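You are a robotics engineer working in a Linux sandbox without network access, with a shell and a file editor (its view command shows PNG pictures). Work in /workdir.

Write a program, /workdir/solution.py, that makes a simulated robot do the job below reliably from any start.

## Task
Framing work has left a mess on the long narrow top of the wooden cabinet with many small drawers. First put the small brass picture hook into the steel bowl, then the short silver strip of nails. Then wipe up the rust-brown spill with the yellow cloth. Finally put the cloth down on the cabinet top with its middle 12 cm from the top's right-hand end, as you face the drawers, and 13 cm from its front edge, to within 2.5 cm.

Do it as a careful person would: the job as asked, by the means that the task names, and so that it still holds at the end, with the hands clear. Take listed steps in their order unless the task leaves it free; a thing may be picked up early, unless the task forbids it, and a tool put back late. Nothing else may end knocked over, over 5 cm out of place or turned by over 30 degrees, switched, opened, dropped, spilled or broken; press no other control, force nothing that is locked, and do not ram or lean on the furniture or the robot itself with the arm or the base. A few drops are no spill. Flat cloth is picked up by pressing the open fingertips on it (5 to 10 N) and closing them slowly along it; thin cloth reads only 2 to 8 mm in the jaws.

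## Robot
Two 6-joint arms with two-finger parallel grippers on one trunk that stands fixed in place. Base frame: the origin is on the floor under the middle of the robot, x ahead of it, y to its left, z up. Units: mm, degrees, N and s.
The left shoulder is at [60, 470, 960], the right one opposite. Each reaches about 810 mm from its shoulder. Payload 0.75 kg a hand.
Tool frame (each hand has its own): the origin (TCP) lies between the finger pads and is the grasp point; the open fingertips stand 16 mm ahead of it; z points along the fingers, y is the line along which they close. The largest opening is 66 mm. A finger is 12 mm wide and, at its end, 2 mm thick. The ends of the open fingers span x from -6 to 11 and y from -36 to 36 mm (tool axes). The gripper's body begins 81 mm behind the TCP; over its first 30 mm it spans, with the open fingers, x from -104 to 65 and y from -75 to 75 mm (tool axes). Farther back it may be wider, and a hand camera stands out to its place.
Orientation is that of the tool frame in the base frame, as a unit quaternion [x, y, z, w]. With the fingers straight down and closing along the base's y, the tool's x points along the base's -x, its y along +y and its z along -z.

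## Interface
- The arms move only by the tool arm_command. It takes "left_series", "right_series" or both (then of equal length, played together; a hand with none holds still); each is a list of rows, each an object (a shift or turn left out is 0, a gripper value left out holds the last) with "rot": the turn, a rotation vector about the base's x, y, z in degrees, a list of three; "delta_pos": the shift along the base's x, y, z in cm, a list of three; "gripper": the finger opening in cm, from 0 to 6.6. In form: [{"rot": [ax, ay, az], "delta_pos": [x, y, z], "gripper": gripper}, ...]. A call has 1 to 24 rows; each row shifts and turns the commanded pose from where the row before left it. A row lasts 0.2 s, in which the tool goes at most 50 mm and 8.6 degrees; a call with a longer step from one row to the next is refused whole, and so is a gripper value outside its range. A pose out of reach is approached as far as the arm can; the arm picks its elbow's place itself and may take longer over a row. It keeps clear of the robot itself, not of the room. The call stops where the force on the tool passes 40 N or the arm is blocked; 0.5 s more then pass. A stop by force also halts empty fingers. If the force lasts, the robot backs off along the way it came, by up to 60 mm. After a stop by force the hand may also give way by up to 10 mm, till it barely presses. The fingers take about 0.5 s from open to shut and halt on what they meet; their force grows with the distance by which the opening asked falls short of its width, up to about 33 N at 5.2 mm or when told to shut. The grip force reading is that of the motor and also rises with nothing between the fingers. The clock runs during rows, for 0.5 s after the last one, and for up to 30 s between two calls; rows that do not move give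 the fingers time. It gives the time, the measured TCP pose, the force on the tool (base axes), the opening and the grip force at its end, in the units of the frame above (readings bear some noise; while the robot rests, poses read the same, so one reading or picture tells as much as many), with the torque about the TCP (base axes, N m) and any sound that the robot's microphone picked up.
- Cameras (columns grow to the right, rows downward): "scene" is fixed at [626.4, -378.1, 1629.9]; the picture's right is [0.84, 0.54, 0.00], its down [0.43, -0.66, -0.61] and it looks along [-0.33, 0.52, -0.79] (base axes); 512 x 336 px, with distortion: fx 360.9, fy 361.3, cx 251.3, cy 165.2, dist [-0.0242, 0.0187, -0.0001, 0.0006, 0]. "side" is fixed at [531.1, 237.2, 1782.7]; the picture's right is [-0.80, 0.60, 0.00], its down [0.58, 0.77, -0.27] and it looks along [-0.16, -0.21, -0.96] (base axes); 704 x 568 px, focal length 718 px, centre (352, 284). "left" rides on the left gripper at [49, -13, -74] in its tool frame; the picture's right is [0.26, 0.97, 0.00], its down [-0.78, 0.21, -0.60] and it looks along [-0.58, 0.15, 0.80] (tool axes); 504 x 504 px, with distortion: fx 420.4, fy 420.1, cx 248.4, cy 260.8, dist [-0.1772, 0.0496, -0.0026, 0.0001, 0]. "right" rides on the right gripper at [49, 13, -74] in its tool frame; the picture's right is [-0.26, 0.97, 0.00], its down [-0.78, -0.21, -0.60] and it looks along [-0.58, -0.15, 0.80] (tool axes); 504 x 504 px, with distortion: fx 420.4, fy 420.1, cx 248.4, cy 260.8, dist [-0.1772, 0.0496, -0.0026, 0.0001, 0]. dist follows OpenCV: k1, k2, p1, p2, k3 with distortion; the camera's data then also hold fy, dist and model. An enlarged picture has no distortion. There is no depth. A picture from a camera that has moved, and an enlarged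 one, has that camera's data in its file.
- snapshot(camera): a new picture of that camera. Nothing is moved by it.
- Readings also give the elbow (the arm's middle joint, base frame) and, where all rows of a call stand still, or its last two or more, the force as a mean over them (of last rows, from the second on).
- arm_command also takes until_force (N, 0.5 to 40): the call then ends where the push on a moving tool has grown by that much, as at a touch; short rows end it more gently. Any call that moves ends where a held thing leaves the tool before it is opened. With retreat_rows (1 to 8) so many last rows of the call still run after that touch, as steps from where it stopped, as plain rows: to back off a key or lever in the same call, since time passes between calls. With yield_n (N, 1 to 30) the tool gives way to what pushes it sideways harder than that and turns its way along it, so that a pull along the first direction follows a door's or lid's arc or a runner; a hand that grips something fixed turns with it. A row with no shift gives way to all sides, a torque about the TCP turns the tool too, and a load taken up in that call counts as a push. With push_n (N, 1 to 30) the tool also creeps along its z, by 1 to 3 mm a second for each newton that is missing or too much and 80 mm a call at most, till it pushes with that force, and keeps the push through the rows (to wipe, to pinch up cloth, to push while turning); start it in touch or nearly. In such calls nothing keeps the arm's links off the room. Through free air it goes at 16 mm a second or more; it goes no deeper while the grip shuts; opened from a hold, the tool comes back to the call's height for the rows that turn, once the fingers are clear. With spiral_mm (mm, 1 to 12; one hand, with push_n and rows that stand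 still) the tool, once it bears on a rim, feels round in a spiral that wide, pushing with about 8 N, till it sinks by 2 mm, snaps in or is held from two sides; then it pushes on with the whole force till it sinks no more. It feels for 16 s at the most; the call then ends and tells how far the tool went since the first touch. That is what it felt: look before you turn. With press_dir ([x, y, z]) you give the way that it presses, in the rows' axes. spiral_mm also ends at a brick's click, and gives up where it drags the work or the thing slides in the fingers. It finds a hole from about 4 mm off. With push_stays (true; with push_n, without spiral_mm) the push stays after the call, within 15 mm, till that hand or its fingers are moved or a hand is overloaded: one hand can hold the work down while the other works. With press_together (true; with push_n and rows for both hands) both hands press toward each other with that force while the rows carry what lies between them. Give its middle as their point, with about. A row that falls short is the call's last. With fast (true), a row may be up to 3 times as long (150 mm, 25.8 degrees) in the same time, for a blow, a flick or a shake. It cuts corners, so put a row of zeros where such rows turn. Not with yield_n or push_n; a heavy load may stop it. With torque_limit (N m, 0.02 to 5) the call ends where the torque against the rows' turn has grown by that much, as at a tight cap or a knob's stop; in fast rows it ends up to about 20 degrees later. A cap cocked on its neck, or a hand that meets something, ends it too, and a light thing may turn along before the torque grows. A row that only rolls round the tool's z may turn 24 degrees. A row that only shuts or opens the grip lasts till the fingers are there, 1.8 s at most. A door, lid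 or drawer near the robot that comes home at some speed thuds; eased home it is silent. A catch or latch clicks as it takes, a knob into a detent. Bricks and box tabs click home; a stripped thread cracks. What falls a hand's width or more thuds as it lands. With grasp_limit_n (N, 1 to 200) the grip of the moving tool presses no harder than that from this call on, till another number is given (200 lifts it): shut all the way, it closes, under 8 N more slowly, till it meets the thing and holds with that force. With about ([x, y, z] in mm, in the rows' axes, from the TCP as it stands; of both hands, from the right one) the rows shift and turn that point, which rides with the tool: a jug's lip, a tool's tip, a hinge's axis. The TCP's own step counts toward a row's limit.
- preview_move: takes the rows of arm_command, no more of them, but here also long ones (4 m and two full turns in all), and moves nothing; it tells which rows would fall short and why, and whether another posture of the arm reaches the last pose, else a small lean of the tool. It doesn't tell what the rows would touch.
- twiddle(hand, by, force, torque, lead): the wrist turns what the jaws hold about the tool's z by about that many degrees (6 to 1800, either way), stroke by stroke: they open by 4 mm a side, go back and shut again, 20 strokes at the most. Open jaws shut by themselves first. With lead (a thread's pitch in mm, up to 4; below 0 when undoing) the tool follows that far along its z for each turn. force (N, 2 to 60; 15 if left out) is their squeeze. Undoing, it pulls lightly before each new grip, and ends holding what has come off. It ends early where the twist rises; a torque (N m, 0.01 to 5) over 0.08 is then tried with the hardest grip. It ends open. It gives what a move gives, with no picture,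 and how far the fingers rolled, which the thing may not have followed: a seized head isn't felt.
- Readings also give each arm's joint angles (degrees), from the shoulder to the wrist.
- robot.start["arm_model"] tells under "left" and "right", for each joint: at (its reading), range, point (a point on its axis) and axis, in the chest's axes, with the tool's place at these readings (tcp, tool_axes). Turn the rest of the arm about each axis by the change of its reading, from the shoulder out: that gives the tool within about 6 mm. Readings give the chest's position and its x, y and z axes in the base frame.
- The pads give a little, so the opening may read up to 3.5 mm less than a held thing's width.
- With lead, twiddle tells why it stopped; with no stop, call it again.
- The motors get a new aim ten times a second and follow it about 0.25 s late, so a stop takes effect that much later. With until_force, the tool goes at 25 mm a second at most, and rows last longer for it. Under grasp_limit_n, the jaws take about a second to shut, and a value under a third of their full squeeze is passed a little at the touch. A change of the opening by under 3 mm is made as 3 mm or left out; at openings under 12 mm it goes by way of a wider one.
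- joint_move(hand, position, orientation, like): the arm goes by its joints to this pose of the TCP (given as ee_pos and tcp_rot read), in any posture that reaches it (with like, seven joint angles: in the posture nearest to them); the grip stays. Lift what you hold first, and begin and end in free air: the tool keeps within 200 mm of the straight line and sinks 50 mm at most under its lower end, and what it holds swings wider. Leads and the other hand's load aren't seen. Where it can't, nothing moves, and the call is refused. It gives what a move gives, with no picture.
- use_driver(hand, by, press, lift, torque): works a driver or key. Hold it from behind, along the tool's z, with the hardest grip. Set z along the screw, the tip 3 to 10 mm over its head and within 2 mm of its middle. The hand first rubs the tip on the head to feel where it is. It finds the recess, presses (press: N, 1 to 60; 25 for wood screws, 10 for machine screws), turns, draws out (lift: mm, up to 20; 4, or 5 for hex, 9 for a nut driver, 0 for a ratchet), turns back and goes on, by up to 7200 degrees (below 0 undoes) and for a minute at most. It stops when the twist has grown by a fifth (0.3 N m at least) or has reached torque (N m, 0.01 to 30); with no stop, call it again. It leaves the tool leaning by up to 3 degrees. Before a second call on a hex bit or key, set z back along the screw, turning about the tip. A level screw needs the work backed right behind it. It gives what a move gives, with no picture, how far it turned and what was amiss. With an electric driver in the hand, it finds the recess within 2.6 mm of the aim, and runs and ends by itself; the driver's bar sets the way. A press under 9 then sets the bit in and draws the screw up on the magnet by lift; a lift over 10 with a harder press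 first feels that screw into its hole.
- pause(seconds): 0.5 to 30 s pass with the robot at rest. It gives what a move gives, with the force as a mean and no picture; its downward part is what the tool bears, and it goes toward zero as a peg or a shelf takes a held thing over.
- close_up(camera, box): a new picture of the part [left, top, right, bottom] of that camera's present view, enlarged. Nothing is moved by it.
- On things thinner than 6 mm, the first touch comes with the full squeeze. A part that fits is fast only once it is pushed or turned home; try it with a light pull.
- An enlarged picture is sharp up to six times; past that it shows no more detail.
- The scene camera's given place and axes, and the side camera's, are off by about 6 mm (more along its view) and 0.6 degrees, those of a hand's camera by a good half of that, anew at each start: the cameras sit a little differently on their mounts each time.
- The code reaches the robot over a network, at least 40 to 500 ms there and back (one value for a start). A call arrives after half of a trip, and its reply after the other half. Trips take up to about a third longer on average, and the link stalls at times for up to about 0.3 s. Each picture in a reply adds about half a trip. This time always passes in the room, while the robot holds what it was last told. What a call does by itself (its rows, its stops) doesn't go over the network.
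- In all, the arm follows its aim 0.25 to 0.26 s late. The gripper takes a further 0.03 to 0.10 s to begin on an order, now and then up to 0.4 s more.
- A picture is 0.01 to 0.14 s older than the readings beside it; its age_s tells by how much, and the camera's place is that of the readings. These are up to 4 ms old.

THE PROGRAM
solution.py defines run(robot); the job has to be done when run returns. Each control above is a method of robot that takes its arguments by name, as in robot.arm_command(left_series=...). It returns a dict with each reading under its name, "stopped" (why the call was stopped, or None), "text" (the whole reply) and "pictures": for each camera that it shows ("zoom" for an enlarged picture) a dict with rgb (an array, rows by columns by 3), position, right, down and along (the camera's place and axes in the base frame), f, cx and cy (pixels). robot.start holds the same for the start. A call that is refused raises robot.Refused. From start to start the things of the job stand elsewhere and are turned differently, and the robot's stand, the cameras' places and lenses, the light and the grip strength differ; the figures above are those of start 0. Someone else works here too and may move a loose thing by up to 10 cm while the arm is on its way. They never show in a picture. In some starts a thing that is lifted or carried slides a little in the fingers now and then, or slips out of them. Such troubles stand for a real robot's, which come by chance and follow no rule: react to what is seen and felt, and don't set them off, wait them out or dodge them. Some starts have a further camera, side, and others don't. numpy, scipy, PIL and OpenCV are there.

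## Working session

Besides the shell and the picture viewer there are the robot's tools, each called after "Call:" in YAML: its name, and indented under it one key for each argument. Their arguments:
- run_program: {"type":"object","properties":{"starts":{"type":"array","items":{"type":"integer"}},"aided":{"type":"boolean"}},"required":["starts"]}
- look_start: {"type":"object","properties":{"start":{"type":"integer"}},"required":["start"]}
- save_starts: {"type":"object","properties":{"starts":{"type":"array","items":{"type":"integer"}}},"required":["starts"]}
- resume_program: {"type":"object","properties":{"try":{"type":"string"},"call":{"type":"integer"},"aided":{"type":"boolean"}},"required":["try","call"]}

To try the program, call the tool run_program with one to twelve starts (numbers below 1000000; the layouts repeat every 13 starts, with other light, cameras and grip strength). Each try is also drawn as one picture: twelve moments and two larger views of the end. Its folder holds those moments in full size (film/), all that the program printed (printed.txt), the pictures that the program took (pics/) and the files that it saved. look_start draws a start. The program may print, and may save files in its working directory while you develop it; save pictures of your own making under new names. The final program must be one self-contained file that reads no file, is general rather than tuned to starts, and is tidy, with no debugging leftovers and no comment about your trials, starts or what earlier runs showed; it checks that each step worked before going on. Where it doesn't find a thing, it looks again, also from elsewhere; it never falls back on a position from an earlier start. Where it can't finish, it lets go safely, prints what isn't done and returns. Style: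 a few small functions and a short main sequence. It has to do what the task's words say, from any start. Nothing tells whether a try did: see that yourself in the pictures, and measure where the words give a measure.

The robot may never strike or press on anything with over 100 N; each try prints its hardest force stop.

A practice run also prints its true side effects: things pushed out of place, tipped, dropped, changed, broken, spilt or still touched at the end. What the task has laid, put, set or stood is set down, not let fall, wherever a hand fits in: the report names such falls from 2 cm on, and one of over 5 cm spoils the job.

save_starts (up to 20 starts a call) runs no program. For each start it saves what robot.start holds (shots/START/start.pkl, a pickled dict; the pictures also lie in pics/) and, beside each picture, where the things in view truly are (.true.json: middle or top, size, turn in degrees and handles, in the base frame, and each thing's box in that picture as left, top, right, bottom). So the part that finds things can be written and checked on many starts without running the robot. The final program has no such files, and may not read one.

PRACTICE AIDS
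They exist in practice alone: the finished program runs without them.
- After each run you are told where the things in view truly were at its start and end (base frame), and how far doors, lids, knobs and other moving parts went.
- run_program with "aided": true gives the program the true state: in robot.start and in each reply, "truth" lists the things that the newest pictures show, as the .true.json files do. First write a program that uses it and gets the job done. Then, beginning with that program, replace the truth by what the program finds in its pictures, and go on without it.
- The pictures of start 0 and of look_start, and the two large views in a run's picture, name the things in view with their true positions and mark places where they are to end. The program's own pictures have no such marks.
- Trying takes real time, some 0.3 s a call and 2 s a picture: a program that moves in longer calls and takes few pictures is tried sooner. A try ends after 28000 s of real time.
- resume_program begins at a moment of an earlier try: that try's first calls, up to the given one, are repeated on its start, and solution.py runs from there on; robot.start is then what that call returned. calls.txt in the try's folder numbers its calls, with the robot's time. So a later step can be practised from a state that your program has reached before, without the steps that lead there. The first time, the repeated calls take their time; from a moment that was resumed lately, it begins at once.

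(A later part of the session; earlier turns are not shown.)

View /workdir/v/a.png

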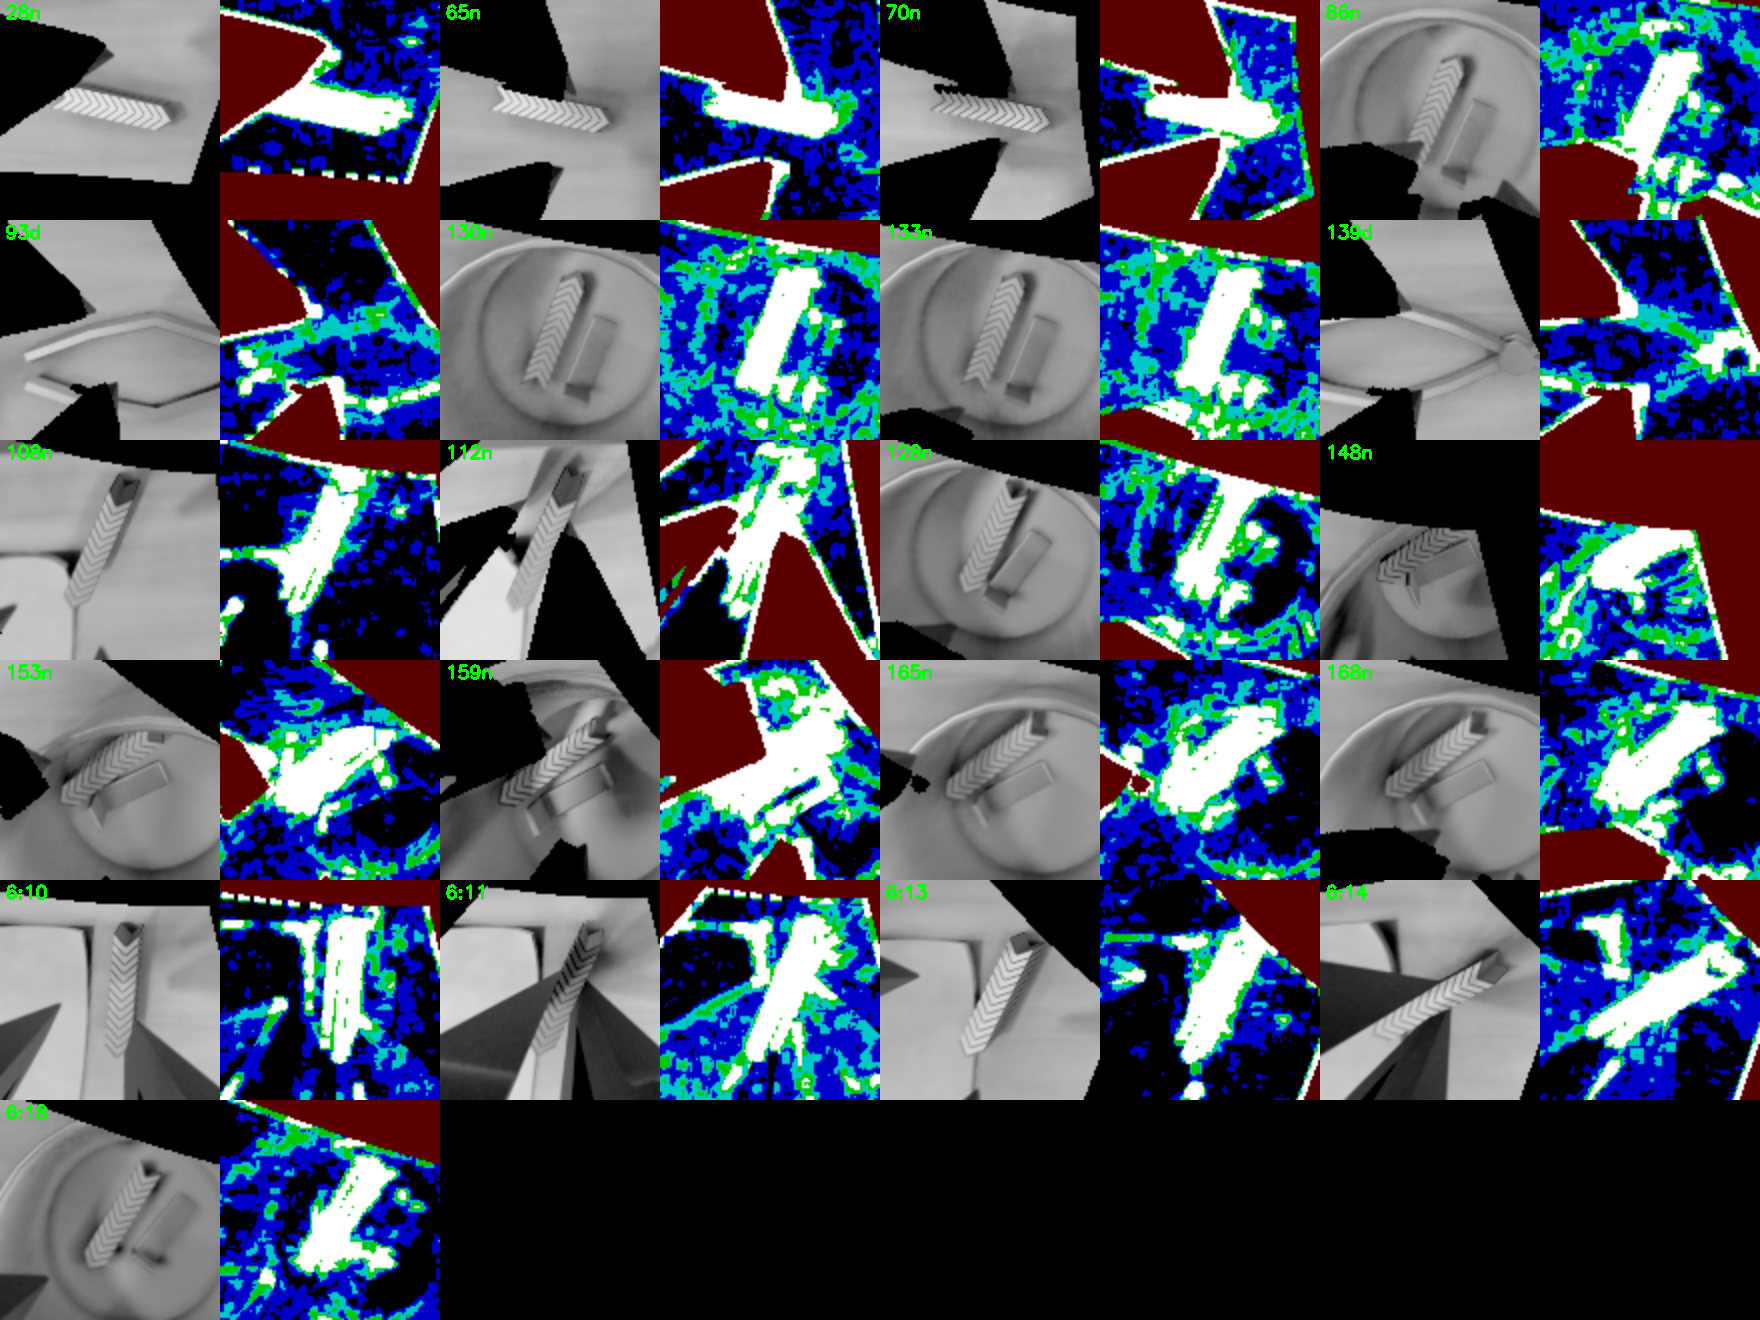

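```bash
cd /workdir && ls . dev runs && cat dev/main.py
```

```text
.:
base.py
curves.pkl
dev
gt.py
gt2.py
kin.py
lib.py
mont.py
pics
reg.py
runs
shots
show.py
solution.py
start0
summ.py
v

dev:
build.sh
main.py
p1.py
probe1.py
probe2.py
replay.py
t1.py
t2.py
t3.py
t_col.py
t_find.py
t_survey.py
t_survey2.py
t_survey3.py
t_tip.py
trace.py

runs:
002_start0
003_start0
003_start12
003_start3
003_start7
004_start0
005_start1
006_start7
007_start12
008_start0
008_start1
008_start14
008_start3
008_start6
008_start8
009_start0
009_start6
"""Puts a picture hook and a strip of nails into a bowl, wipes up a spill and lays the cloth down.

Lengths are in mm and angles in degrees. Places are in the base frame unless they are
(u, v) on the cabinet top: u from its front edge, v from its right-hand end.
"""
from collections import namedtuple
from itertools import product

import cv2
import numpy as np
from scipy.optimize import least_squares
from scipy.spatial.transform import Rotation as Rot

Kind = namedtuple("Kind", "name length width height colour seat")
Thing = namedtuple("Thing", "place yaw")

CLOTH_GOAL = (130, 120)
BOWL_RADIUS, BOWL_HEIGHT, BOWL_FLOOR = 60, 60, 6
SHOULDERS = {"left": np.array([60, 470, 960]), "right": np.array([60, -470, 960])}
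ARM, WRIST = 580, 216           # shoulder to wrist when nearly stretched; wrist to fingertips
SAFE, HOVER = 100, 35           # fingertip heights: clear of the bowl; clear of the small things
UP = np.array([0.0, 0.0, 1.0])
GRID = np.mgrid[-60:360, -30:900]       # (u, v) of the cells of a plan view
# Postures from which a hand looks over the top: the fingertips' place and (yaw, lean, side).
OUTLOOKS = {"left": np.array([[(320, 110, 1090), (-15, 8, 0)], [(330, 230, 1100), (-15, 8, 0)],
                              [(430, 250, 1070), (-45, -8, 0)], [(340, 110, 1000), (-50, 12, 0)]]),
            "right": np.array([[(320, -200, 1110), (15, 8, 0)], [(400, -150, 1070), (25, 0, 0)],
                               [(330, -300, 1000), (25, 8, 0)]])}
# Outer points of fingers, rail and camera, from the fingertips in the tool's axes.
HAND_BODY = np.array([(x, side * y, z) for side in (-1, 1) for x, y, z in (
    (0, 24, -15), (10, 38, -40), (-10, 38, -40), (20, 38, -65), (-20, 38, -65),
    (25, 78, -85), (-25, 78, -85), (65, 35, -85), (65, 0, -85))])


class Unfinished(Exception):
    """A step that could not be done."""


def heading(yaw):
    return np.array([np.cos(np.radians(yaw)), np.sin(np.radians(yaw)), 0.0])


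def bearing(way):
    return np.degrees(np.arctan2(way[1], way[0]))


def span(way):
    return np.linalg.norm(way[..., :2], axis=-1)


def tool_turn(angles):
    """The tool's orientation for (yaw, lean, side); all zero is straight down, camera to the robot."""
    return Rot.from_euler("ZYX", np.multiply(angles, [1, -1, 1]), degrees=True) * Rot.from_quat([0, 1, 0, 0])


# ---------------------------------------------------------------- pictures
# A colour is a = log(R/G), b = log(G/B) and light = log(G), each less that of the top's wood.

def is_brass(a, b, light):
    return (b > 0.2) & (a < 0.2)


def is_steel(a, b, light):
    return a + b < -0.3


def is_cloth(a, b, light):
    return (a < -0.065) & (b > -0.1) & (b < 0.25) & (light > -0.6)


def is_rust(a, b, light):
    return (a > -0.05) & (b < -0.09) & (light > -1.1) & (light < -0.3)


HOOK = Kind("picture hook", 40, 14, 3, is_brass, 12)
NAILS = Kind("strip of nails", 60, 12, 9, is_steel, -10)


def disc(size):
    return cv2.getStructuringElement(cv2.MORPH_ELLIPSE, (size, size))


def grown(mask, by):
    return cv2.dilate(mask.astype(np.uint8), disc(2 * by + 1)) > 0


def outlines(mask, thinnest):
    """The outlines of the mask's patches, largest first."""
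    mask = cv2.morphologyEx(mask.astype(np.uint8), cv2.MORPH_OPEN, disc(thinnest))
    found = cv2.findContours(mask, cv2.RETR_EXTERNAL, cv2.CHAIN_APPROX_NONE)[0]
    return sorted(found, key=cv2.contourArea, reverse=True)


def wood_colour(colour, guess):
    """The commonest colour near the guess; with no guess, near the richest of the bright colours."""
    if guess is None:
        richness = np.where(colour[..., 2] > np.percentile(colour[..., 2], 95) - 0.6, colour[..., :2].sum(-1), 0)
        guess = np.median(colour[richness > np.percentile(richness, 93)], 0)
    for _ in range(4):
        alike = colour[(abs(colour - guess) < (0.06, 0.09, 0.6)).all(-1)]
        guess = np.median(alike, 0) if len(alike) > 5000 else guess
    return guess


class Top:
    """The cabinet top: its front right corner, its turn and its depth."""

    def __init__(self, x, y, z, yaw, depth):
        self.corner, self.z, self.yaw, self.depth = np.array([x, y, z]), z, yaw, depth
        self.axes = np.array([heading(yaw), heading(yaw + 90), UP])

    def at(self, u, v, height=0.0):
        return self.corner + np.stack(np.broadcast_arrays(u, v, height), -1) @ self.axes

    def local(self, places):
        return (places - self.corner) @ self.axes.T

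    def margin(self, places):
        """How far places lie within the top's edges."""
        u, v, _ = np.moveaxis(self.local(places), -1, 0)
        return np.minimum(np.minimum(u, self.depth - u), v)


class View:
    """One picture's colours, with its camera's lens and place."""

    def __init__(self, picture, wood=None, pivot=0):
        logs = np.log(cv2.GaussianBlur(picture["rgb"].astype(np.float32), (0, 0), 1) + 2)
        colour = np.dstack([logs[..., 0] - logs[..., 1], logs[..., 1] - logs[..., 2], logs[..., 1]])
        self.wood = wood_colour(colour, wood)
        self.colour = colour - self.wood
        self.focal = np.array([picture["f"], picture.get("fy", picture["f"])])
        self.centre = np.array([picture["cx"], picture["cy"]])
        self.dist = np.array(picture.get("dist", np.zeros(5)), float)
        self.given = np.array([picture[key] for key in ("position", "right", "down", "along")], float)
        self.pivot, self.place, self.axes = pivot, self.given[0], self.given[1:]

    def correct(self, error):
        """Shifts the camera by error[:3] and turns it by error[3:] about the pivot."""
        turn = Rot.from_rotvec(error[3:], degrees=True)
        self.place = self.pivot + error[:3] + turn.apply(self.given[0] - self.pivot)
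        self.axes = turn.apply(self.given[1:])

    def rays(self, pixels):
        """Unit directions in the camera's own axes."""
        flat = ((np.array(pixels, float) - self.centre) / self.focal).reshape(-1, 1, 2)
        flat = cv2.undistortPointsIter(flat, np.eye(3), self.dist, None, None, (3, 30, 1e-6))[:, 0]
        rays = np.c_[flat, np.ones(len(flat))]
        return rays / np.linalg.norm(rays, axis=1)[:, None]

    def pixels(self, places):
        seen = (places - self.place) @ self.axes.T
        x, y = np.moveaxis(seen[..., :2] / np.maximum(seen[..., 2:], 1), -1, 0)
        k1, k2, p1, p2, k3 = self.dist
        r = np.minimum(x * x + y * y, 1.2)
        gain = 1 + r * (k1 + r * (k2 + r * k3))
        bent = [x * gain + 2 * p1 * x * y + p2 * (r + 2 * x * x), y * gain + 2 * p2 * x * y + p1 * (r + 2 * y * y)]
        return np.where(seen[..., 2:] > 1, np.stack(bent, -1) * self.focal + self.centre, -9)

    def plan(self, top, height=0.0, margin=2):
        """The colours on the grid at a height over the top; NaN where hidden or seen beside the top."""
        places = top.at(*GRID, height)
        colour = cv2.remap(self.colour, np.float32(self.pixels(places)), None, cv2.INTER_LINEAR,
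                           borderValue=(np.nan,) * 3)
        behind = places + (places - self.place) * height / (self.place[2] - top.z - height)
        colour[top.margin(behind) < margin] = np.nan
        return np.moveaxis(colour, -1, 0)


# ---------------------------------------------------------------- finding things

def top_edges(view):
    """Rays to the top's front edge, back edge and right-hand end, as far as they show."""
    a, b, light = np.moveaxis(view.colour, -1, 0)
    found = outlines((a + b > -0.25) & (light > -0.5), 7)
    if not found:
        return [np.zeros((0, 3))] * 3
    pixels = np.concatenate(found[:1])[:, 0]
    rays = view.rays(pixels)
    down = rays @ view.axes
    level = down[:, :2] / np.maximum(-down[:, 2:], 0.1)
    run = np.roll(level, -8, 0) - np.roll(level, 8, 0)
    hidden = grown(np.pad(np.isnan(a[1:-1, 1:-1]), 1, constant_values=True), 6)[pixels[:, 1], pixels[:, 0]]
    return [rays[~hidden & (run @ way > 0.9 * span(run))] for way in ((0, -1), (0, 1), (1, 0))]


def fit_top(views):
    """The top, and each hand's error of place and turn, that agree best with the edges in its views."""
    edges = [[top_edges(view) for view in own] for own in views]
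    doubt = np.tile([4, 4, 3, 3, 3, 3], len(views))

    def misses(x, cap):
        top = Top(*x[:5])
        lines = [(top.corner, top.axes[1]), (top.at(top.depth, 0), top.axes[1]), (top.corner, top.axes[0])]
        result = []
        for own, own_edges, error in zip(views, edges, x[5:].reshape(-1, 6)):
            for view, seen in zip(own, own_edges):
                view.correct(error)
                for rays, (point, way) in zip(seen, lines):
                    normal = view.axes @ np.cross(point - view.place, way)
                    result.append(view.focal[0] * rays @ normal / np.linalg.norm(normal))
        miss = np.concatenate(result)
        return np.r_[0.1 * np.sign(miss) * cap * np.sqrt(np.log1p((miss / cap) ** 2)), x[5:] / doubt]

    x = np.r_[400, -300, 800, 0, 300, 0 * doubt]
    for cap in (50, 10, 3):
        x = least_squares(misses, x, args=(cap,), x_scale="jac").x
    return Top(*x[:5]), x[5:].reshape(-1, 6)


def best_match(evidence, patterns):
    """The highest score of any pattern on a plan view, which pattern it was, and its (u, v)."""
    scores = np.array([cv2.filter2D(np.float32(evidence), -1, np.float32(p), borderType=0) for p in patterns])
    which, row, column = np.unravel_index(scores.argmax(), scores.shape)
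    return scores.max(), which, GRID[:, row, column]


def bar_pattern(kind, yaw):
    """Scores up to 1 on a bar of the thing's size that stands free at its sides and ends."""
    cells = np.moveaxis(np.mgrid[-45:46, -45:46], 0, -1)
    along = abs(cells @ heading(yaw)[:2]) - kind.length / 2
    across = abs(cells @ heading(yaw + 90)[:2]) - kind.width / 2
    body = np.clip(0.5 - along / 6, 0, 1) * np.clip(0.5 - across / 4, 0, 1)
    sides = (along < 0) * np.clip(across / 4, 0, 1) * (across < 9)
    ends = (across < 0) * np.clip(along / 10, 0, 1) * (along < 14)
    return body / body.sum() - 0.6 * sides / sides.sum() - 0.5 * ends / ends.sum()


def find_small(view, top, kind):
    yaws = range(0, 180, 5)
    score, which, (u, v) = best_match(kind.colour(*view.plan(top, kind.height)), [bar_pattern(kind, y) for y in yaws])
    return Thing(top.at(u, v), top.yaw + yaws[which]) if score > 0.45 else None


def find_bowl(view, top):
    """The middle of the bowl's foot, from the circle of its rim."""
    colour = view.plan(top, BOWL_HEIGHT, margin=-np.inf)
    evidence = np.where(np.isnan(colour[0]), 0, is_steel(*colour) - 0.5)
    out = np.hypot(*np.mgrid[-75:76, -75:76])
    rings = [np.sign(radius - out) * np.clip(9 - abs(radius - out), 0, None) / (radius * 254)
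             for radius in BOWL_RADIUS + np.arange(-3, 6)]
    score, which, (u, v) = best_match(evidence, rings)
    return top.at(u, v) if score > 0.35 and top.margin(top.at(u, v)) > 0 else None


def find_cloth(view, top):
    """The middle of the cloth, if all of it is in view."""
    colour = view.plan(top, 1, margin=-30)
    found = outlines(is_cloth(*colour), 9)
    if not found or cv2.contourArea(found[0]) < 6000:
        return None
    columns, rows = found[0][:, 0].T
    if grown(np.isnan(colour[0]), 3)[rows, columns].mean() > 0.1:
        return None
    moments = cv2.moments(found[0])
    return top.at(*(GRID[:, 0, 0] + np.array([moments["m01"], moments["m10"]]) / moments["m00"]))


def find_spill(view, top, bowl):
    """The places that are covered by the spill; None if none is."""
    places = top.at(*GRID)
    sight = (bowl + BOWL_HEIGHT * UP - view.place) * BOWL_HEIGHT / (view.place[2] - top.z - BOWL_HEIGHT)
    hidden = np.min([span(places - bowl - share * sight) for share in (0, 0.5, 1)], 0) < 1.3 * BOWL_RADIUS
    rust = cv2.morphologyEx(np.uint8(is_rust(*view.plan(top, margin=8)) & ~hidden), cv2.MORPH_OPEN, disc(5))
    return places[rust > 0] if rust.any() else None


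def lies_in_bowl(view, top, kind, bowl):
    """Whether the bowl's floor shows the thing: by its brass, or by its ribs where it is steel."""
    a, b, light = view.plan(top, BOWL_FLOOR + kind.height, margin=-np.inf)
    ribs = cv2.blur(abs(light - cv2.blur(light, (5, 5))), (3, 3)) > 0.08
    evidence = (ribs if kind.colour is is_steel else True) & kind.colour(a, b, light)
    evidence &= span(top.at(*GRID) - bowl) < BOWL_RADIUS - 8
    return best_match(evidence, [bar_pattern(kind, yaw) for yaw in range(0, 180, 10)])[0] > 0.35


# ---------------------------------------------------------------- the hands

class Hand:
    """An arm, steered by the point between its fingertips, and the camera that rides on it."""

    def __init__(self, robot, name):
        self.robot, self.name, self.shoulder, self.reading = robot, name, SHOULDERS[name], robot.start
        self.error, self.tip, self.wood = np.zeros(6), np.array([0.0, 0.0, 16.0]), None

    def read(self, what):
        return np.array(self.reading[f"{self.name}_{what}"], float)

    @property
    def turn(self):
        return Rot.from_rotvec(self.error[3:], degrees=True) * Rot.from_quat(self.read("tcp_rot"))

    @property
    def angles(self):
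        return (self.turn * tool_turn((0, 0, 0)).inv()).as_euler("ZYX", degrees=True) * [1, -1, 1]

    @property
    def place(self):
        return self.read("ee_pos") + self.error[:3] + self.turn.apply(self.tip)

    def look(self, fingers=False):
        """A view from the hand, with its own fingers blanked out unless they are asked for."""
        view = View(self.robot.snapshot(camera=self.name)["pictures"][self.name], self.wood, self.read("ee_pos"))
        view.correct(self.error)
        if self.wood is None:
            self.wood = view.wood
        zone, inner = np.zeros(view.colour.shape[:2], np.uint8), self.read("width") / 2 - 5
        for side in () if fingers else (-1, 1):
            corners = np.array([[0, inner, 7], [0, inner, -20], [-9, inner, -70], [0, 120, -70], [0, 120, 7]])
            cv2.fillPoly(zone, [np.int32(view.pixels(self.place + self.turn.apply(corners * [1, side, 1])))], 1)
        view.colour[grown(zone & (view.colour[..., 2] < -0.75), 3)] = np.nan
        return view

    def play(self, rows, push=None):
        """Runs rows, pressing down with `push` newtons if given; tells whether they ran to the end."""
        pressing = {"push_n": push, "press_dir": [0, 0, -1]} if push else {}
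        for first in range(0, len(rows), 24):
            self.reading = self.robot.arm_command(**{f"{self.name}_series": rows[first:first + 24]}, **pressing)
            if self.reading["stopped"]:
                return False
        return True

    def go(self, place, angles=None, step=30):
        """Takes the fingertips straight to a place."""
        shift = place - self.place
        swing = np.zeros(3) if angles is None else angles - self.angles
        count = int(max(np.linalg.norm(shift) / step, np.linalg.norm(swing) / 7)) + 1
        share = np.linspace(0, 1, count + 1)[:, None]
        turns = tool_turn(self.angles + share * swing)
        shifts = np.diff(share * shift - turns.apply(self.tip), axis=0)
        spins = (turns[1:] * turns[:-1].inv()).as_rotvec(degrees=True)
        spins = Rot.from_rotvec(-self.error[3:], degrees=True).apply(spins)
        return self.play([{"delta_pos": list(d / 10), "rot": list(s)} for d, s in zip(shifts, spins)])

    def jaws(self, opening, rows=3, push=None):
        widths = np.linspace(np.clip(self.read("width"), 0, 66), opening, rows + 1)[1:]
        return self.play([{"gripper": float(width) / 10} for width in widths], push)

    def holds(self):
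        return 0.6 < self.read("width") < 25

    def wrist(self, place, angles):
        """Where the wrist would be, from the shoulder, for the fingertips at a place."""
        fingers = Rot.from_rotvec(-self.error[3:], degrees=True).apply(tool_turn(angles).apply(UP))
        return place - self.error[:3] - WRIST * fingers - self.shoulder

    def rise(self, z):
        """Goes straight up; the soft arm may need several tries to leave what it pressed on."""
        for _ in range(3):
            if self.place[2] < z - 15:
                self.go(np.r_[self.place[:2], z])

    def travel(self, top, place, angles):
        """Goes to a place by a way that is clear of all on the top."""
        self.rise(top.z + SAFE)
        self.go(np.r_[place[:2], max(place[2], top.z + SAFE)], angles)
        if place[2] < top.z + SAFE:
            self.go(place, angles)

    def touch(self, z, push):
        """Creeps down until the fingertips, or what they hold, bear on something at about that height."""
        for _ in range(6):
            before = self.place[2]
            if self.play([{"delta_pos": [0, 0, 0]}] * 8, push) and before - self.place[2] < 1 and before < z + 16:
                return True
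        return False

    def sight_fingertips(self):
        """Finds the point of the shut fingers in the picture, since the camera sits a little off."""
        self.jaws(0)
        view, corner = self.look(fingers=True), np.array([7.0, 0.0, 0.0])
        column, row = np.int32(view.pixels(self.place + self.turn.apply(corner))) - 45
        found = outlines(view.colour[row:row + 90, column:column + 90, 2] < -0.95, 5)
        self.jaws(66)
        if found and 3 < found[0][:, 0, 1].min() < 80:
            outline = found[0][:, 0]
            point = outline[outline[:, 1] < outline[:, 1].min() + 4].mean(0) + (column, row)
            eye, ray = self.turn.inv().apply([view.place - self.place, view.rays(point)[0] @ view.axes])
            self.tip = self.tip + eye - ray * eye[2] / ray[2] - corner


def survey(hands):
    """Looks over the top from each outlook, and corrects the hands' readings by what they saw."""
    views = []
    for hand in hands:
        hand.go(*OUTLOOKS[hand.name][0])
        hand.sight_fingertips()
        views.append([])
        for outlook in OUTLOOKS[hand.name][::-1]:
            hand.go(*outlook)
            views[-1].append(hand.look())
    top, errors = fit_top(views)
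    for hand, error in zip(hands, errors):
        hand.error = error
    return top


def sightings(hand, top, find, *what, rounds=1):
    """Whatever `find` finds from one outlook after the other, and then in the fixed cameras."""
    for _ in range(rounds):
        for place, angles in OUTLOOKS[hand.name]:
            if np.linalg.norm(hand.place - place) > 25:
                hand.travel(top, place, angles)
            found = find(hand.look(), top, *what)
            if found is not None:
                yield found
        for name in {"scene", "side"} & set(hand.robot.start["pictures"]):
            found = find(View(hand.robot.snapshot(camera=name)["pictures"][name]), top, *what)
            if found is not None:
                yield found


def search(hand, top, name, find, *what):
    for found in sightings(hand, top, find, *what):
        return found
    raise Unfinished(f"the {name} is nowhere to be seen")


# ---------------------------------------------------------------- into the bowl

def plan_grip(hand, thing, kind, bowl):
    """The hand's angles that best line up with the thing, within reach and clear of the bowl, and the opening."""
    outward = bearing(thing.place - hand.shoulder)
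    options = np.array(list(product(outward + np.arange(-90, 91, 5), range(0, 41, 5), range(-12, 13, 4))))
    yaw, lean, side = options.T
    skew = abs((yaw - thing.yaw + 90) % 180 - 90)
    beyond = np.linalg.norm(hand.wrist(thing.place + SAFE * UP, options), axis=1) - ARM
    body = thing.place - bowl + np.einsum("nij,kj->nki", tool_turn(options).as_matrix(), HAND_BODY)
    inside = np.minimum(BOWL_RADIUS + 10 - span(body), BOWL_HEIGHT + 15 - body[..., 2]).max(1)
    costs = (skew / 15, lean / 20, side / kind.height, (yaw - outward) / 90, beyond.clip(0) / 4, inside.clip(0) / 3)
    best = np.square(costs).sum(0).argmin()
    return options[best], kind.width + 16 + 0.005 * skew[best] ** 2


def pick_up(hand, top, kind, thing, bowl):
    """Hovers over the thing, follows it if it has moved, sets the fingertips down beside it and grips."""
    for attempt in range(4):
        angles, opening = plan_grip(hand, thing, kind, bowl)
        hand.travel(top, thing.place + HOVER * UP - 12 * heading(angles[0]), angles)
        hand.jaws(opening + 4 * attempt)
        guess, thing = thing, find_small(hand.look(), top, kind)
        if thing is None:
            return False
        if span(thing.place - guess.place) > 20 or abs(np.sin(np.radians(thing.yaw - guess.yaw))) > 0.3:
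            continue
        hand.go(thing.place + HOVER / 2 * UP, angles)
        hand.go(thing.place, angles)
        if not hand.touch(top.z, 5):
            continue
        thing = find_small(hand.look(), top, kind) or thing
        along, across = [abs((thing.place - hand.place) @ heading(angles[0] + turn)) for turn in (0, 90)]
        if along < kind.length / 3 and across < (hand.read("width") - kind.width) / 2 + 1:
            hand.jaws(0, rows=6)
            hand.rise(top.z + HOVER)
            if hand.holds():
                return True
    return False


def set_in_bowl(hand, top, kind, bowl):
    """Carries the held thing over the bowl, sets it on its floor and draws out; gives the bowl's place."""
    lean = np.clip(hand.angles[1], 0, 12)
    hand.travel(top, *plan_over_bowl(hand, bowl, lean))
    seen = find_bowl(hand.look(), top)
    bowl = search(hand, top, "bowl", find_bowl) if seen is None else seen
    above, angles = plan_over_bowl(hand, bowl, lean)
    seat = bowl + kind.seat * heading(angles[0] + 90) + 0.4 * angles[1] * heading(angles[0])
    if hand.holds():
        hand.travel(top, seat + (BOWL_HEIGHT + 10) * UP, angles)
    if hand.holds():
        hand.go(seat + (BOWL_FLOOR + 8) * UP, angles, step=15)
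        if not hand.touch(top.z + BOWL_FLOOR, 4):
            raise Unfinished("the bowl's floor wasn't felt")
    hand.jaws(kind.width + 9)
    hand.travel(top, above, angles)
    return bowl


def plan_over_bowl(hand, bowl, lean):
    """A place and angles from which the hand sees the bowl and, with little lean, reaches into it."""
    yaw = bearing(bowl - hand.shoulder)
    while lean < 25 and np.linalg.norm(hand.wrist(bowl + SAFE * UP, (yaw, lean, 0))) > ARM + 10:
        lean += 1
    return bowl + (SAFE + 10) * UP - 25 * heading(yaw), np.array([yaw, lean, 0])


def put_in_bowl(hand, top, kind, bowl):
    for thing in sightings(hand, top, find_small, kind, rounds=3):
        if span(thing.place - bowl) < BOWL_RADIUS or pick_up(hand, top, kind, thing, bowl):
            bowl = set_in_bowl(hand, top, kind, bowl)
            if lies_in_bowl(hand.look(), top, kind, bowl):
                hand.jaws(66)
                return bowl
        hand.rise(top.z + SAFE)
        hand.jaws(66)
    raise Unfinished(f"the {kind.name} couldn't be found or held")


# ---------------------------------------------------------------- the cloth

def pinch_cloth(hand, top, angles):
    """Pinches the cloth at its middle; gives the way from the fingertips to that middle."""
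    for cloth in sightings(hand, top, find_cloth, rounds=2):
        hand.travel(top, cloth + HOVER * UP, angles)
        hand.go(cloth + 5 * UP, angles)
        if hand.touch(top.z + 8, 6) and hand.jaws(0, rows=14, push=6) and hand.holds():
            return (cloth - hand.place) * [1, 1, 0]
        let_go(hand, top)
    raise Unfinished("the cloth couldn't be found or pinched up")


def slide(hand, places, step=14):
    """Slides the pinched cloth through places, as far as the arm reaches, pressing it on the top."""
    rows, last = [], hand.place
    for place in places:
        place = np.r_[place[:2], last[2]]
        wrist = hand.wrist(place, hand.angles)
        place -= wrist * [1, 1, 0] * max(0, 1 - np.sqrt((ARM + 18) ** 2 - wrist[2] ** 2) / span(wrist))
        count = int(span(place - last) / step) + 1
        rows += [{"delta_pos": list((place - last) / count / 10)}] * count
        last = place
    return hand.play(rows, push=5) and hand.holds()


def plan_strokes(hand, spill):
    """Strokes to and fro over the spill, from its far side to its near side."""
    axes = np.array([heading(bearing(spill.mean(0) - hand.shoulder) + turn) for turn in (0, 90)])
    (near, right), (far, left) = np.percentile(spill @ axes.T, (0, 100), axis=0)
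    lines = np.linspace(far, near, int((far - near) / 25) + 2)
    return [(out, end) @ axes for k, out in enumerate(lines) for end in (right - 25, left + 25)[::(-1) ** k]]


def let_go(hand, top):
    """Opens the fingers on the top, which spreads a pinched cloth, and goes up."""
    hand.jaws(66, rows=8, push=4)
    hand.rise(top.z + SAFE)


def wipe_up(hand, watcher, top, bowl):
    """Wipes until the other hand's camera sees no more of the spill."""
    spill = search(watcher, top, "spill", find_spill, bowl)
    angles = np.array([bearing(spill.mean(0) - hand.shoulder), 40, 0])
    for _ in range(4):
        if not hand.holds():
            pinch_cloth(hand, top, angles)
        if not slide(hand, plan_strokes(hand, spill) + [top.at(*CLOTH_GOAL)]):
            let_go(hand, top)
            continue
        spill = find_spill(watcher.look(), top, bowl)
        if spill is None:
            return
    raise Unfinished("some of the spill is left")


def lay_cloth(hand, top):
    """Slides the cloth to its place and lets go; then measures, and does it again if it lies off."""
    goal, angles, offset = top.at(*CLOTH_GOAL), hand.angles, np.zeros(3)
    for _ in range(4):
        if not hand.holds():
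            offset = pinch_cloth(hand, top, angles)
        slide(hand, [goal - offset]) and slide(hand, [goal - offset])
        let_go(hand, top)
        if span(search(hand, top, "cloth", find_cloth) - goal) < 13:
            return
    raise Unfinished("the cloth lies off its place")


def run(robot):
    left, right = Hand(robot, "left"), Hand(robot, "right")
    top = survey([right, left])
    bowl = search(left, top, "bowl", find_bowl)
    for kind in (HOOK, NAILS):
        bowl = put_in_bowl(left, top, kind, bowl)
    wipe_up(right, left, top, bowl)
    lay_cloth(right, top)
    print("All done.")
```

```bash
cd /workdir && cat dev/trace.py dev/replay.py dev/build.sh dev/lib.py dev/t3.py
```

```text
# ======== development tracing (not part of the program) ========
import pickle as _pickle, traceback as _tb, time as _time
_LOG=[]; _OUT=None; _main=run
np.set_printoptions(precision=1,suppress=True,linewidth=220)
_S=[0]
def _say(*a,**k):
    if _OUT: print(*a,file=_OUT,flush=True,**k)
class _Proxy:
    def __init__(s,robot): s._r=robot; s.start=robot.start; s.Refused=robot.Refused; s.n=0; _LOG.append(('start',{},robot.start))
    def __getattr__(s,k):
        f=getattr(s._r,k)
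        def g(**kw):
            s.n+=1; r=f(**kw); _LOG.append((k,kw,r))
            extra=[l for l in r['text'].split('\n') if not l.startswith(('left_','right_','chest','clock','left joints','right joints'))]
            if k=='arm_command':
                h='left' if 'left_series' in kw else 'right'; rows=kw[h+'_series']; H=_HANDS.get(h)
                if H: H.reading=r
                _say(f'  #{s.n} t{r["clock"]:.1f} {h[0]} n{len(rows)} d',10*np.sum([w.get('delta_pos',[0,0,0]) for w in rows],0),'g',rows[-1].get('gripper'),'p',kw.get('push_n'),'->',H.place if H else '',H.angles if H else '','F',np.int32(r[h+'_ft_force']),'w',r[h+'_width'],r['stopped'] or '',str(extra)[:150] if extra else '')
            else:
                _say(f'  #{s.n} {k}',kw,[(t['name'][:5],t['centre'],t.get('yaw'),t.get('tilt')) for t in r.get('truth') or [] if t['name'][:4] in('pict','nail','weig','cham')] or '')
            return r
        return g
_HANDS={}
_hi=Hand.__init__
def _hinit(self,robot,name,*a,**k): _hi(self,robot,name,*a,**k); _HANDS[name]=self
Hand.__init__=_hinit
def _fmt(x):
    if isinstance(x,Top): return f'Top({x.corner} {x.yaw:.1f} {x.depth:.1f})'
    if isinstance(x,(Hand,Kind)): return x.name[:5]
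    if isinstance(x,np.ndarray): return str(x) if x.size<8 else f'arr{x.shape} mean {x.reshape(-1,x.shape[-1]).mean(0) if x.shape[-1]<4 else ""}'
    if isinstance(x,(float,np.floating)): return f'{x:.2f}'
    if isinstance(x,(tuple,list)): return '('+', '.join(map(_fmt,x[:8]))+')'
    if isinstance(x,(str,int,bool,np.bool_,np.integer)) or x is None: return str(x)
    return getattr(x,'__name__',type(x).__name__)
def _wrap(name):
    f=globals()[name]
    def g(*a,**k):
        t=_time.process_time(); r=f(*a,**k)
        if name=='best_match': _S[0]=r[0]; return r
        if name[:4] in('find','lies'): _say(f'{_S[0]:.2f}',end=' '); _S[0]=0
        _say(name,_fmt([x for x in a if not isinstance(x,Top)]),'=>',_fmt(r),f'[{_time.process_time()-t:.1f}s]')
        if name=='survey':
            for c in a[0]: _say('   ',c.name,c.error,c.tip,c.wood*100)
        return r
    g.__name__=name; globals()[name]=g
for _n in [n for n in list(globals()) if n.startswith(('find_','survey','plan_','pick','set_','put_','pinch','wipe','lay','lies_','search','best_match','slide'))]:
    if callable(globals()[_n]): _wrap(_n)
def run(robot):
    global _OUT
    _OUT=open('out.txt','w'); del _LOG[:]
    try: _main(_Proxy(robot))
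    except Exception: _say(_tb.format_exc()); print(_tb.format_exc()[-600:])
    finally: _pickle.dump(_LOG,open('log.pkl','wb'))
import sys; sys.path.insert(0,'/workdir')
from lib import *
exec(open('/workdir/dev/main.py').read())
np.set_printoptions(precision=1,suppress=True,linewidth=220)
class Run:
    def __init__(s,d,do=True):
        s.L=pickle.load(open(f'/workdir/runs/{d}/log.pkl','rb')); s.start=s.L[0][2]; s.n=0; s.i=int(d.split('start')[1]); s.d=d
        s.hands={h:Hand(s,h) for h in('left','right')}
        if do: s.top=survey([s.hands['right'],s.hands['left']]); s.after=s.n
    def arm_command(s,**k):
        s.n+=1
        while s.L[s.n][0]!='arm_command': s.n+=1
        return s.L[s.n][2]
    def snapshot(s,camera):
        s.n+=1
        while s.L[s.n][0]!='snapshot': s.n+=1
        return s.L[s.n][2]
    def snaps(s): return [n for n,(k,kw,r) in enumerate(s.L) if k=='snapshot']
    def cam(s,n): return s.L[n][1]['camera']
    def rgb(s,n): return s.L[n][2]['pictures'][s.cam(n)]['rgb']
    def truth(s,n): return {t['name']:t for t in s.L[n][2].get('truth') or []}
    def view(s,n):
        c=s.cam(n)
        if c not in s.hands: return View(s.L[n][2]['pictures'][c])
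        h=s.hands[c]; h.reading=[r for k,kw,r in s.L[:n] if k in('start','arm_command')][-1]; s.n=n-1
        return h.look()
def label(im,t):
    im=np.ascontiguousarray(im); cv2.putText(im,str(t),(5,18),0,0.6,(0,255,0),2); return im
def false(colour):
    a,b,l=colour; s=a+b; im=np.zeros(a.shape+(3,),np.uint8)+60
    for th,col in ((-0.2,(0,0,200)),(-0.3,(0,200,200)),(-0.4,(0,200,0)),(-0.5,(255,255,255))): im[s<th]=col
    im[is_brass(a,b,l)]=(255,160,0); im[np.isnan(a)]=(90,0,0); return im
cd /workdir && cat dev/main.py dev/trace.py > solution.py && python3 -c "import solution"
exec(open('dev/replay.py').read())
import gt2,sys
for d in sys.argv[1:]:
    R=Run(d); print(d,R.top.corner-corner(R.i%13),round(R.top.yaw,1),round(R.top.depth),[h.error for h in R.hands.values()])
    for n in R.snaps():
        if n>R.after: break
        h=R.cam(n); r=[r for k,kw,r in R.L[:n] if k in('start','arm_command')][-1]
        if r[h+'_width']<50: continue
        x,RC,e,sd=gt2.solve(R.L[n][2]['pictures'][h],r,h,R.i,R.hands[h].error)
        print('  ',n,h,r[h+'_ee_pos'],x,f'e{e:.1f} sd{sd[3:].max():.1f}',[len(q) for q in top_edges(R.view(n))])cat: dev/lib.py: No such file or directory
```

```bash
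cd /workdir && cat lib.py gt2.py && cat dev/t3.py | head -3 && python3 dev/t3.py 009_start0 009_start6
```

```text
import pickle,json,glob,cv2,numpy as np
from scipy.spatial.transform import Rotation as Rot
def start(i): return pickle.load(open(f'shots/{i}/start.pkl','rb'))
def truth(i):
    T={}
    for f in glob.glob(f'shots/{i}/pics/*.true.json'):
        for t in json.load(open(f))['things']: T[t['name']]=t
    return T
def corner(i):
    c=truth(i)['chamois cloth']['centre']; return np.array([round((c[0]-133)/10)*10,round((c[1]-187)/10)*10,858.])
def axes(p): return np.array([p['right'],p['down'],p['along']],float)
def project(p,X,R=None,C=None):
    R=axes(p) if R is None else R; C=p['position'] if C is None else C
    c=(X-C)@R.T; z=np.maximum(c[...,2],1e-3); x=c[...,0]/z; y=c[...,1]/z
    if p.get('dist') is not None:
        k1,k2,p1,p2,k3=p['dist']; r=x*x+y*y; rr=np.minimum(r,1.2); g=1+k1*rr+k2*rr*rr+k3*rr**3
        x,y=x*g+2*p1*x*y+p2*(r+2*x*x), y*g+p1*(r+2*y*y)+2*p2*x*y
    return np.stack([x*p['f']+p['cx'],y*p.get('fy',p['f'])+p['cy']],-1)
def rectify(p,x0,x1,y0,y1,z=858,s=1.,R=None,C=None):
    xs=np.arange(x1,x0,-s); ys=np.arange(y1,y0,-s)
    X=np.stack(list(np.meshgrid(xs,ys,indexing='ij'))+[np.full((len(xs),len(ys)),float(z))],-1)
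    uv=project(p,X,R,C).astype(np.float32)
    return cv2.remap(np.ascontiguousarray(p['rgb']),uv[...,0],uv[...,1],cv2.INTER_LINEAR)
def save(n,im): cv2.imwrite(n,np.ascontiguousarray(im[...,::-1]) if im.ndim==3 else im)
def grid(ims,cols):
    h=max(i.shape[0] for i in ims); w=max(i.shape[1] for i in ims); rows=(len(ims)+cols-1)//cols
    M=np.zeros((rows*h,cols*w,3),np.uint8)
    for k,im in enumerate(ims):
        if im.ndim==2: im=np.dstack([im]*3)
        M[k//cols*h:k//cols*h+im.shape[0],k%cols*w:k%cols*w+im.shape[1]]=im
    return M
from gt import *
import os,warnings; warnings.simplefilter('ignore')
def resample(P):
    c=P.mean(0); P=P[np.argsort(np.arctan2(*(P-c).T))]; P=np.r_[P,P[:1]]; s=np.r_[0,np.cumsum(np.linalg.norm(np.diff(P,axis=0),axis=1))]; t=np.arange(0,s[-1],0.7)
    return np.c_[np.interp(t,s,P[:,0]),np.interp(t,s,P[:,1])]
if not os.path.exists('curves.pkl'): pickle.dump({i:build(i) for i in (0,2)},open('curves.pkl','wb'))
B=pickle.load(open('curves.pkl','rb'))
def models(i,c):
    return {'top':topmodel(c),'cloth':model([curve(resample(B[2]['cloth'])+c[:2])]),'spill':model([curve(resample(B[0 if i%13 in(0,3,5) else 2]['spill'])+c[:2])])}
def solve(p,r,h,i,x0=None,skip=()):
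    c=corner(i%13); F=feats(p,c); M=models(i,c); O=np.array(r[h+'_ee_pos'],float); best=None
    for k in skip: M.pop(k)
    for g in ([np.zeros(6)] if x0 is None else [x0]):
        try: x,RC,e,sd=fit(p,F,M,c,g,origin=O)
        except Exception: x,RC,e,sd=np.zeros(6),None,9,np.ones(6)*9
        if best is None or e<best[2]: best=(x,RC,e,sd)
    return best
if __name__=='__main__':
  np.set_printoptions(precision=1,suppress=True,linewidth=200)
  if sys.argv[1]=='starts':
    for i in range(20):
        s=start(i); o=''
        for h in('left','right'):
            x,RC,e,sd=solve(s['pictures'][h],s,h,i); o+=f' | {x[:3]} {x[3:]} e{e:.1f} sd{sd[3:].max():.1f}'
        print(i,o)
  else:
    for d in sys.argv[1:]:
        i=int(d.split('start')[1]); print(d)
        for e in pickle.load(open(d+'/log.pkl','rb')):
            if e['tag']=='snap':
                h=e['hand']; x,RC,er,sd=solve(e['pic'],e['r'],h,i)
                if sd[3:].max()<1.0 and er<1: print(h[0],np.array(e['r'][h+'_joint angles']).round().astype(int),x[:3],x[3:],'tool',Rot.from_quat(e['r'][h+'_tcp_rot']).inv().apply(x[3:]),f'e{er:.1f} sd{sd[3:].max():.1f}')
exec(open('dev/replay.py').read())
import gt2,sys
for d in sys.argv[1:]:
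009_start0 [ 3.9  3.8 -0.9] 0.5 255 [array([-3.5, -0.2, -0. , -0.8, -0.2,  1.8]), array([ 3.5,  0.3,  0. , -0.5, -1.2,  1.4])]
   6 right [326.3, -304.7, 1018.7] [  0.6  -0.3 -38.4  -1.   -7.6   0.7] e0.2 sd0.3 [256, 296, 257]
   8 right [400.0, -156.0, 1088.9] [-6.7 -0.6  1.4 -0.7 -2.5  0.5] e0.5 sd0.2 [117, 303, 230]
   10 right [320.7, -199.2, 1120.1] [-6.5 -2.9 -4.5 -0.4 -2.9  0.8] e0.6 sd0.3 [389, 296, 149]
   16 left [337.2, 110.7, 1007.5] [-5.8  6.1  2.2 -1.  -0.6  1.1] e0.3 sd0.4 [295, 296, 54]
   18 left [429.0, 249.3, 1091.4] [-6.7  6.5  3.6 -0.4 -1.3  1.2] e0.1 sd0.9 [275, 519, 118]
   20 left [331.9, 228.8, 1111.5] [0. 0. 0. 0. 0. 0.] e9.0 sd9.0 [578, 345, 54]
   22 left [314.2, 112.7, 1109.6] [-9.9  2.7 -7.2 -1.1 -2.   1.2] e0.3 sd0.5 [490, 361, 32]
009_start6 [-4.  -1.9 -1.1] 0.4 247 [array([-2.1,  2.6, -1.7, -4.7,  3.3, -2.3]), array([ 2.1, -2.6,  1.7, -0.2,  0.2, -3.3])]
   6 right [331.1, -305.5, 1018.9] [ 2.3 -2.8 -2.8  0.1 -1.9 -3. ] e0.4 sd0.2 [251, 312, 98]
   8 right [400.7, -155.7, 1090.0] [-3.1 -1.6 -0.7  0.3 -2.3 -3.6] e0.6 sd0.3 [540, 319, 27]
   10 right [323.4, -201.7, 1118.4] [-0.7 -3.4  1.5  0.8 -1.6 -3.4] e0.4 sd0.3 [433, 316, 111]
   16 left [338.9, 112.8, 1007.9] [-3.2  5.3  0.9 -3.5  1.1 -1.8] e0.3 sd0.3 [386, 261, 103]
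   18 left [428.7, 249.5, 1095.2] [-5.1  7.6  6.  -4.3  0.5 -3. ] e0.2 sd0.7 [327, 477, 39]
   20 left [338.1, 232.5, 1108.5] [-10.2  -2.3  -9.   -3.3  -0.6  -2.7] e0.2 sd1.1 [532, 391, 126]
   22 left [310.9, 114.9, 1110.7] [-8.7  3.6 -1.8 -3.   1.2 -3.3] e0.3 sd0.6 [378, 237, 7]
```

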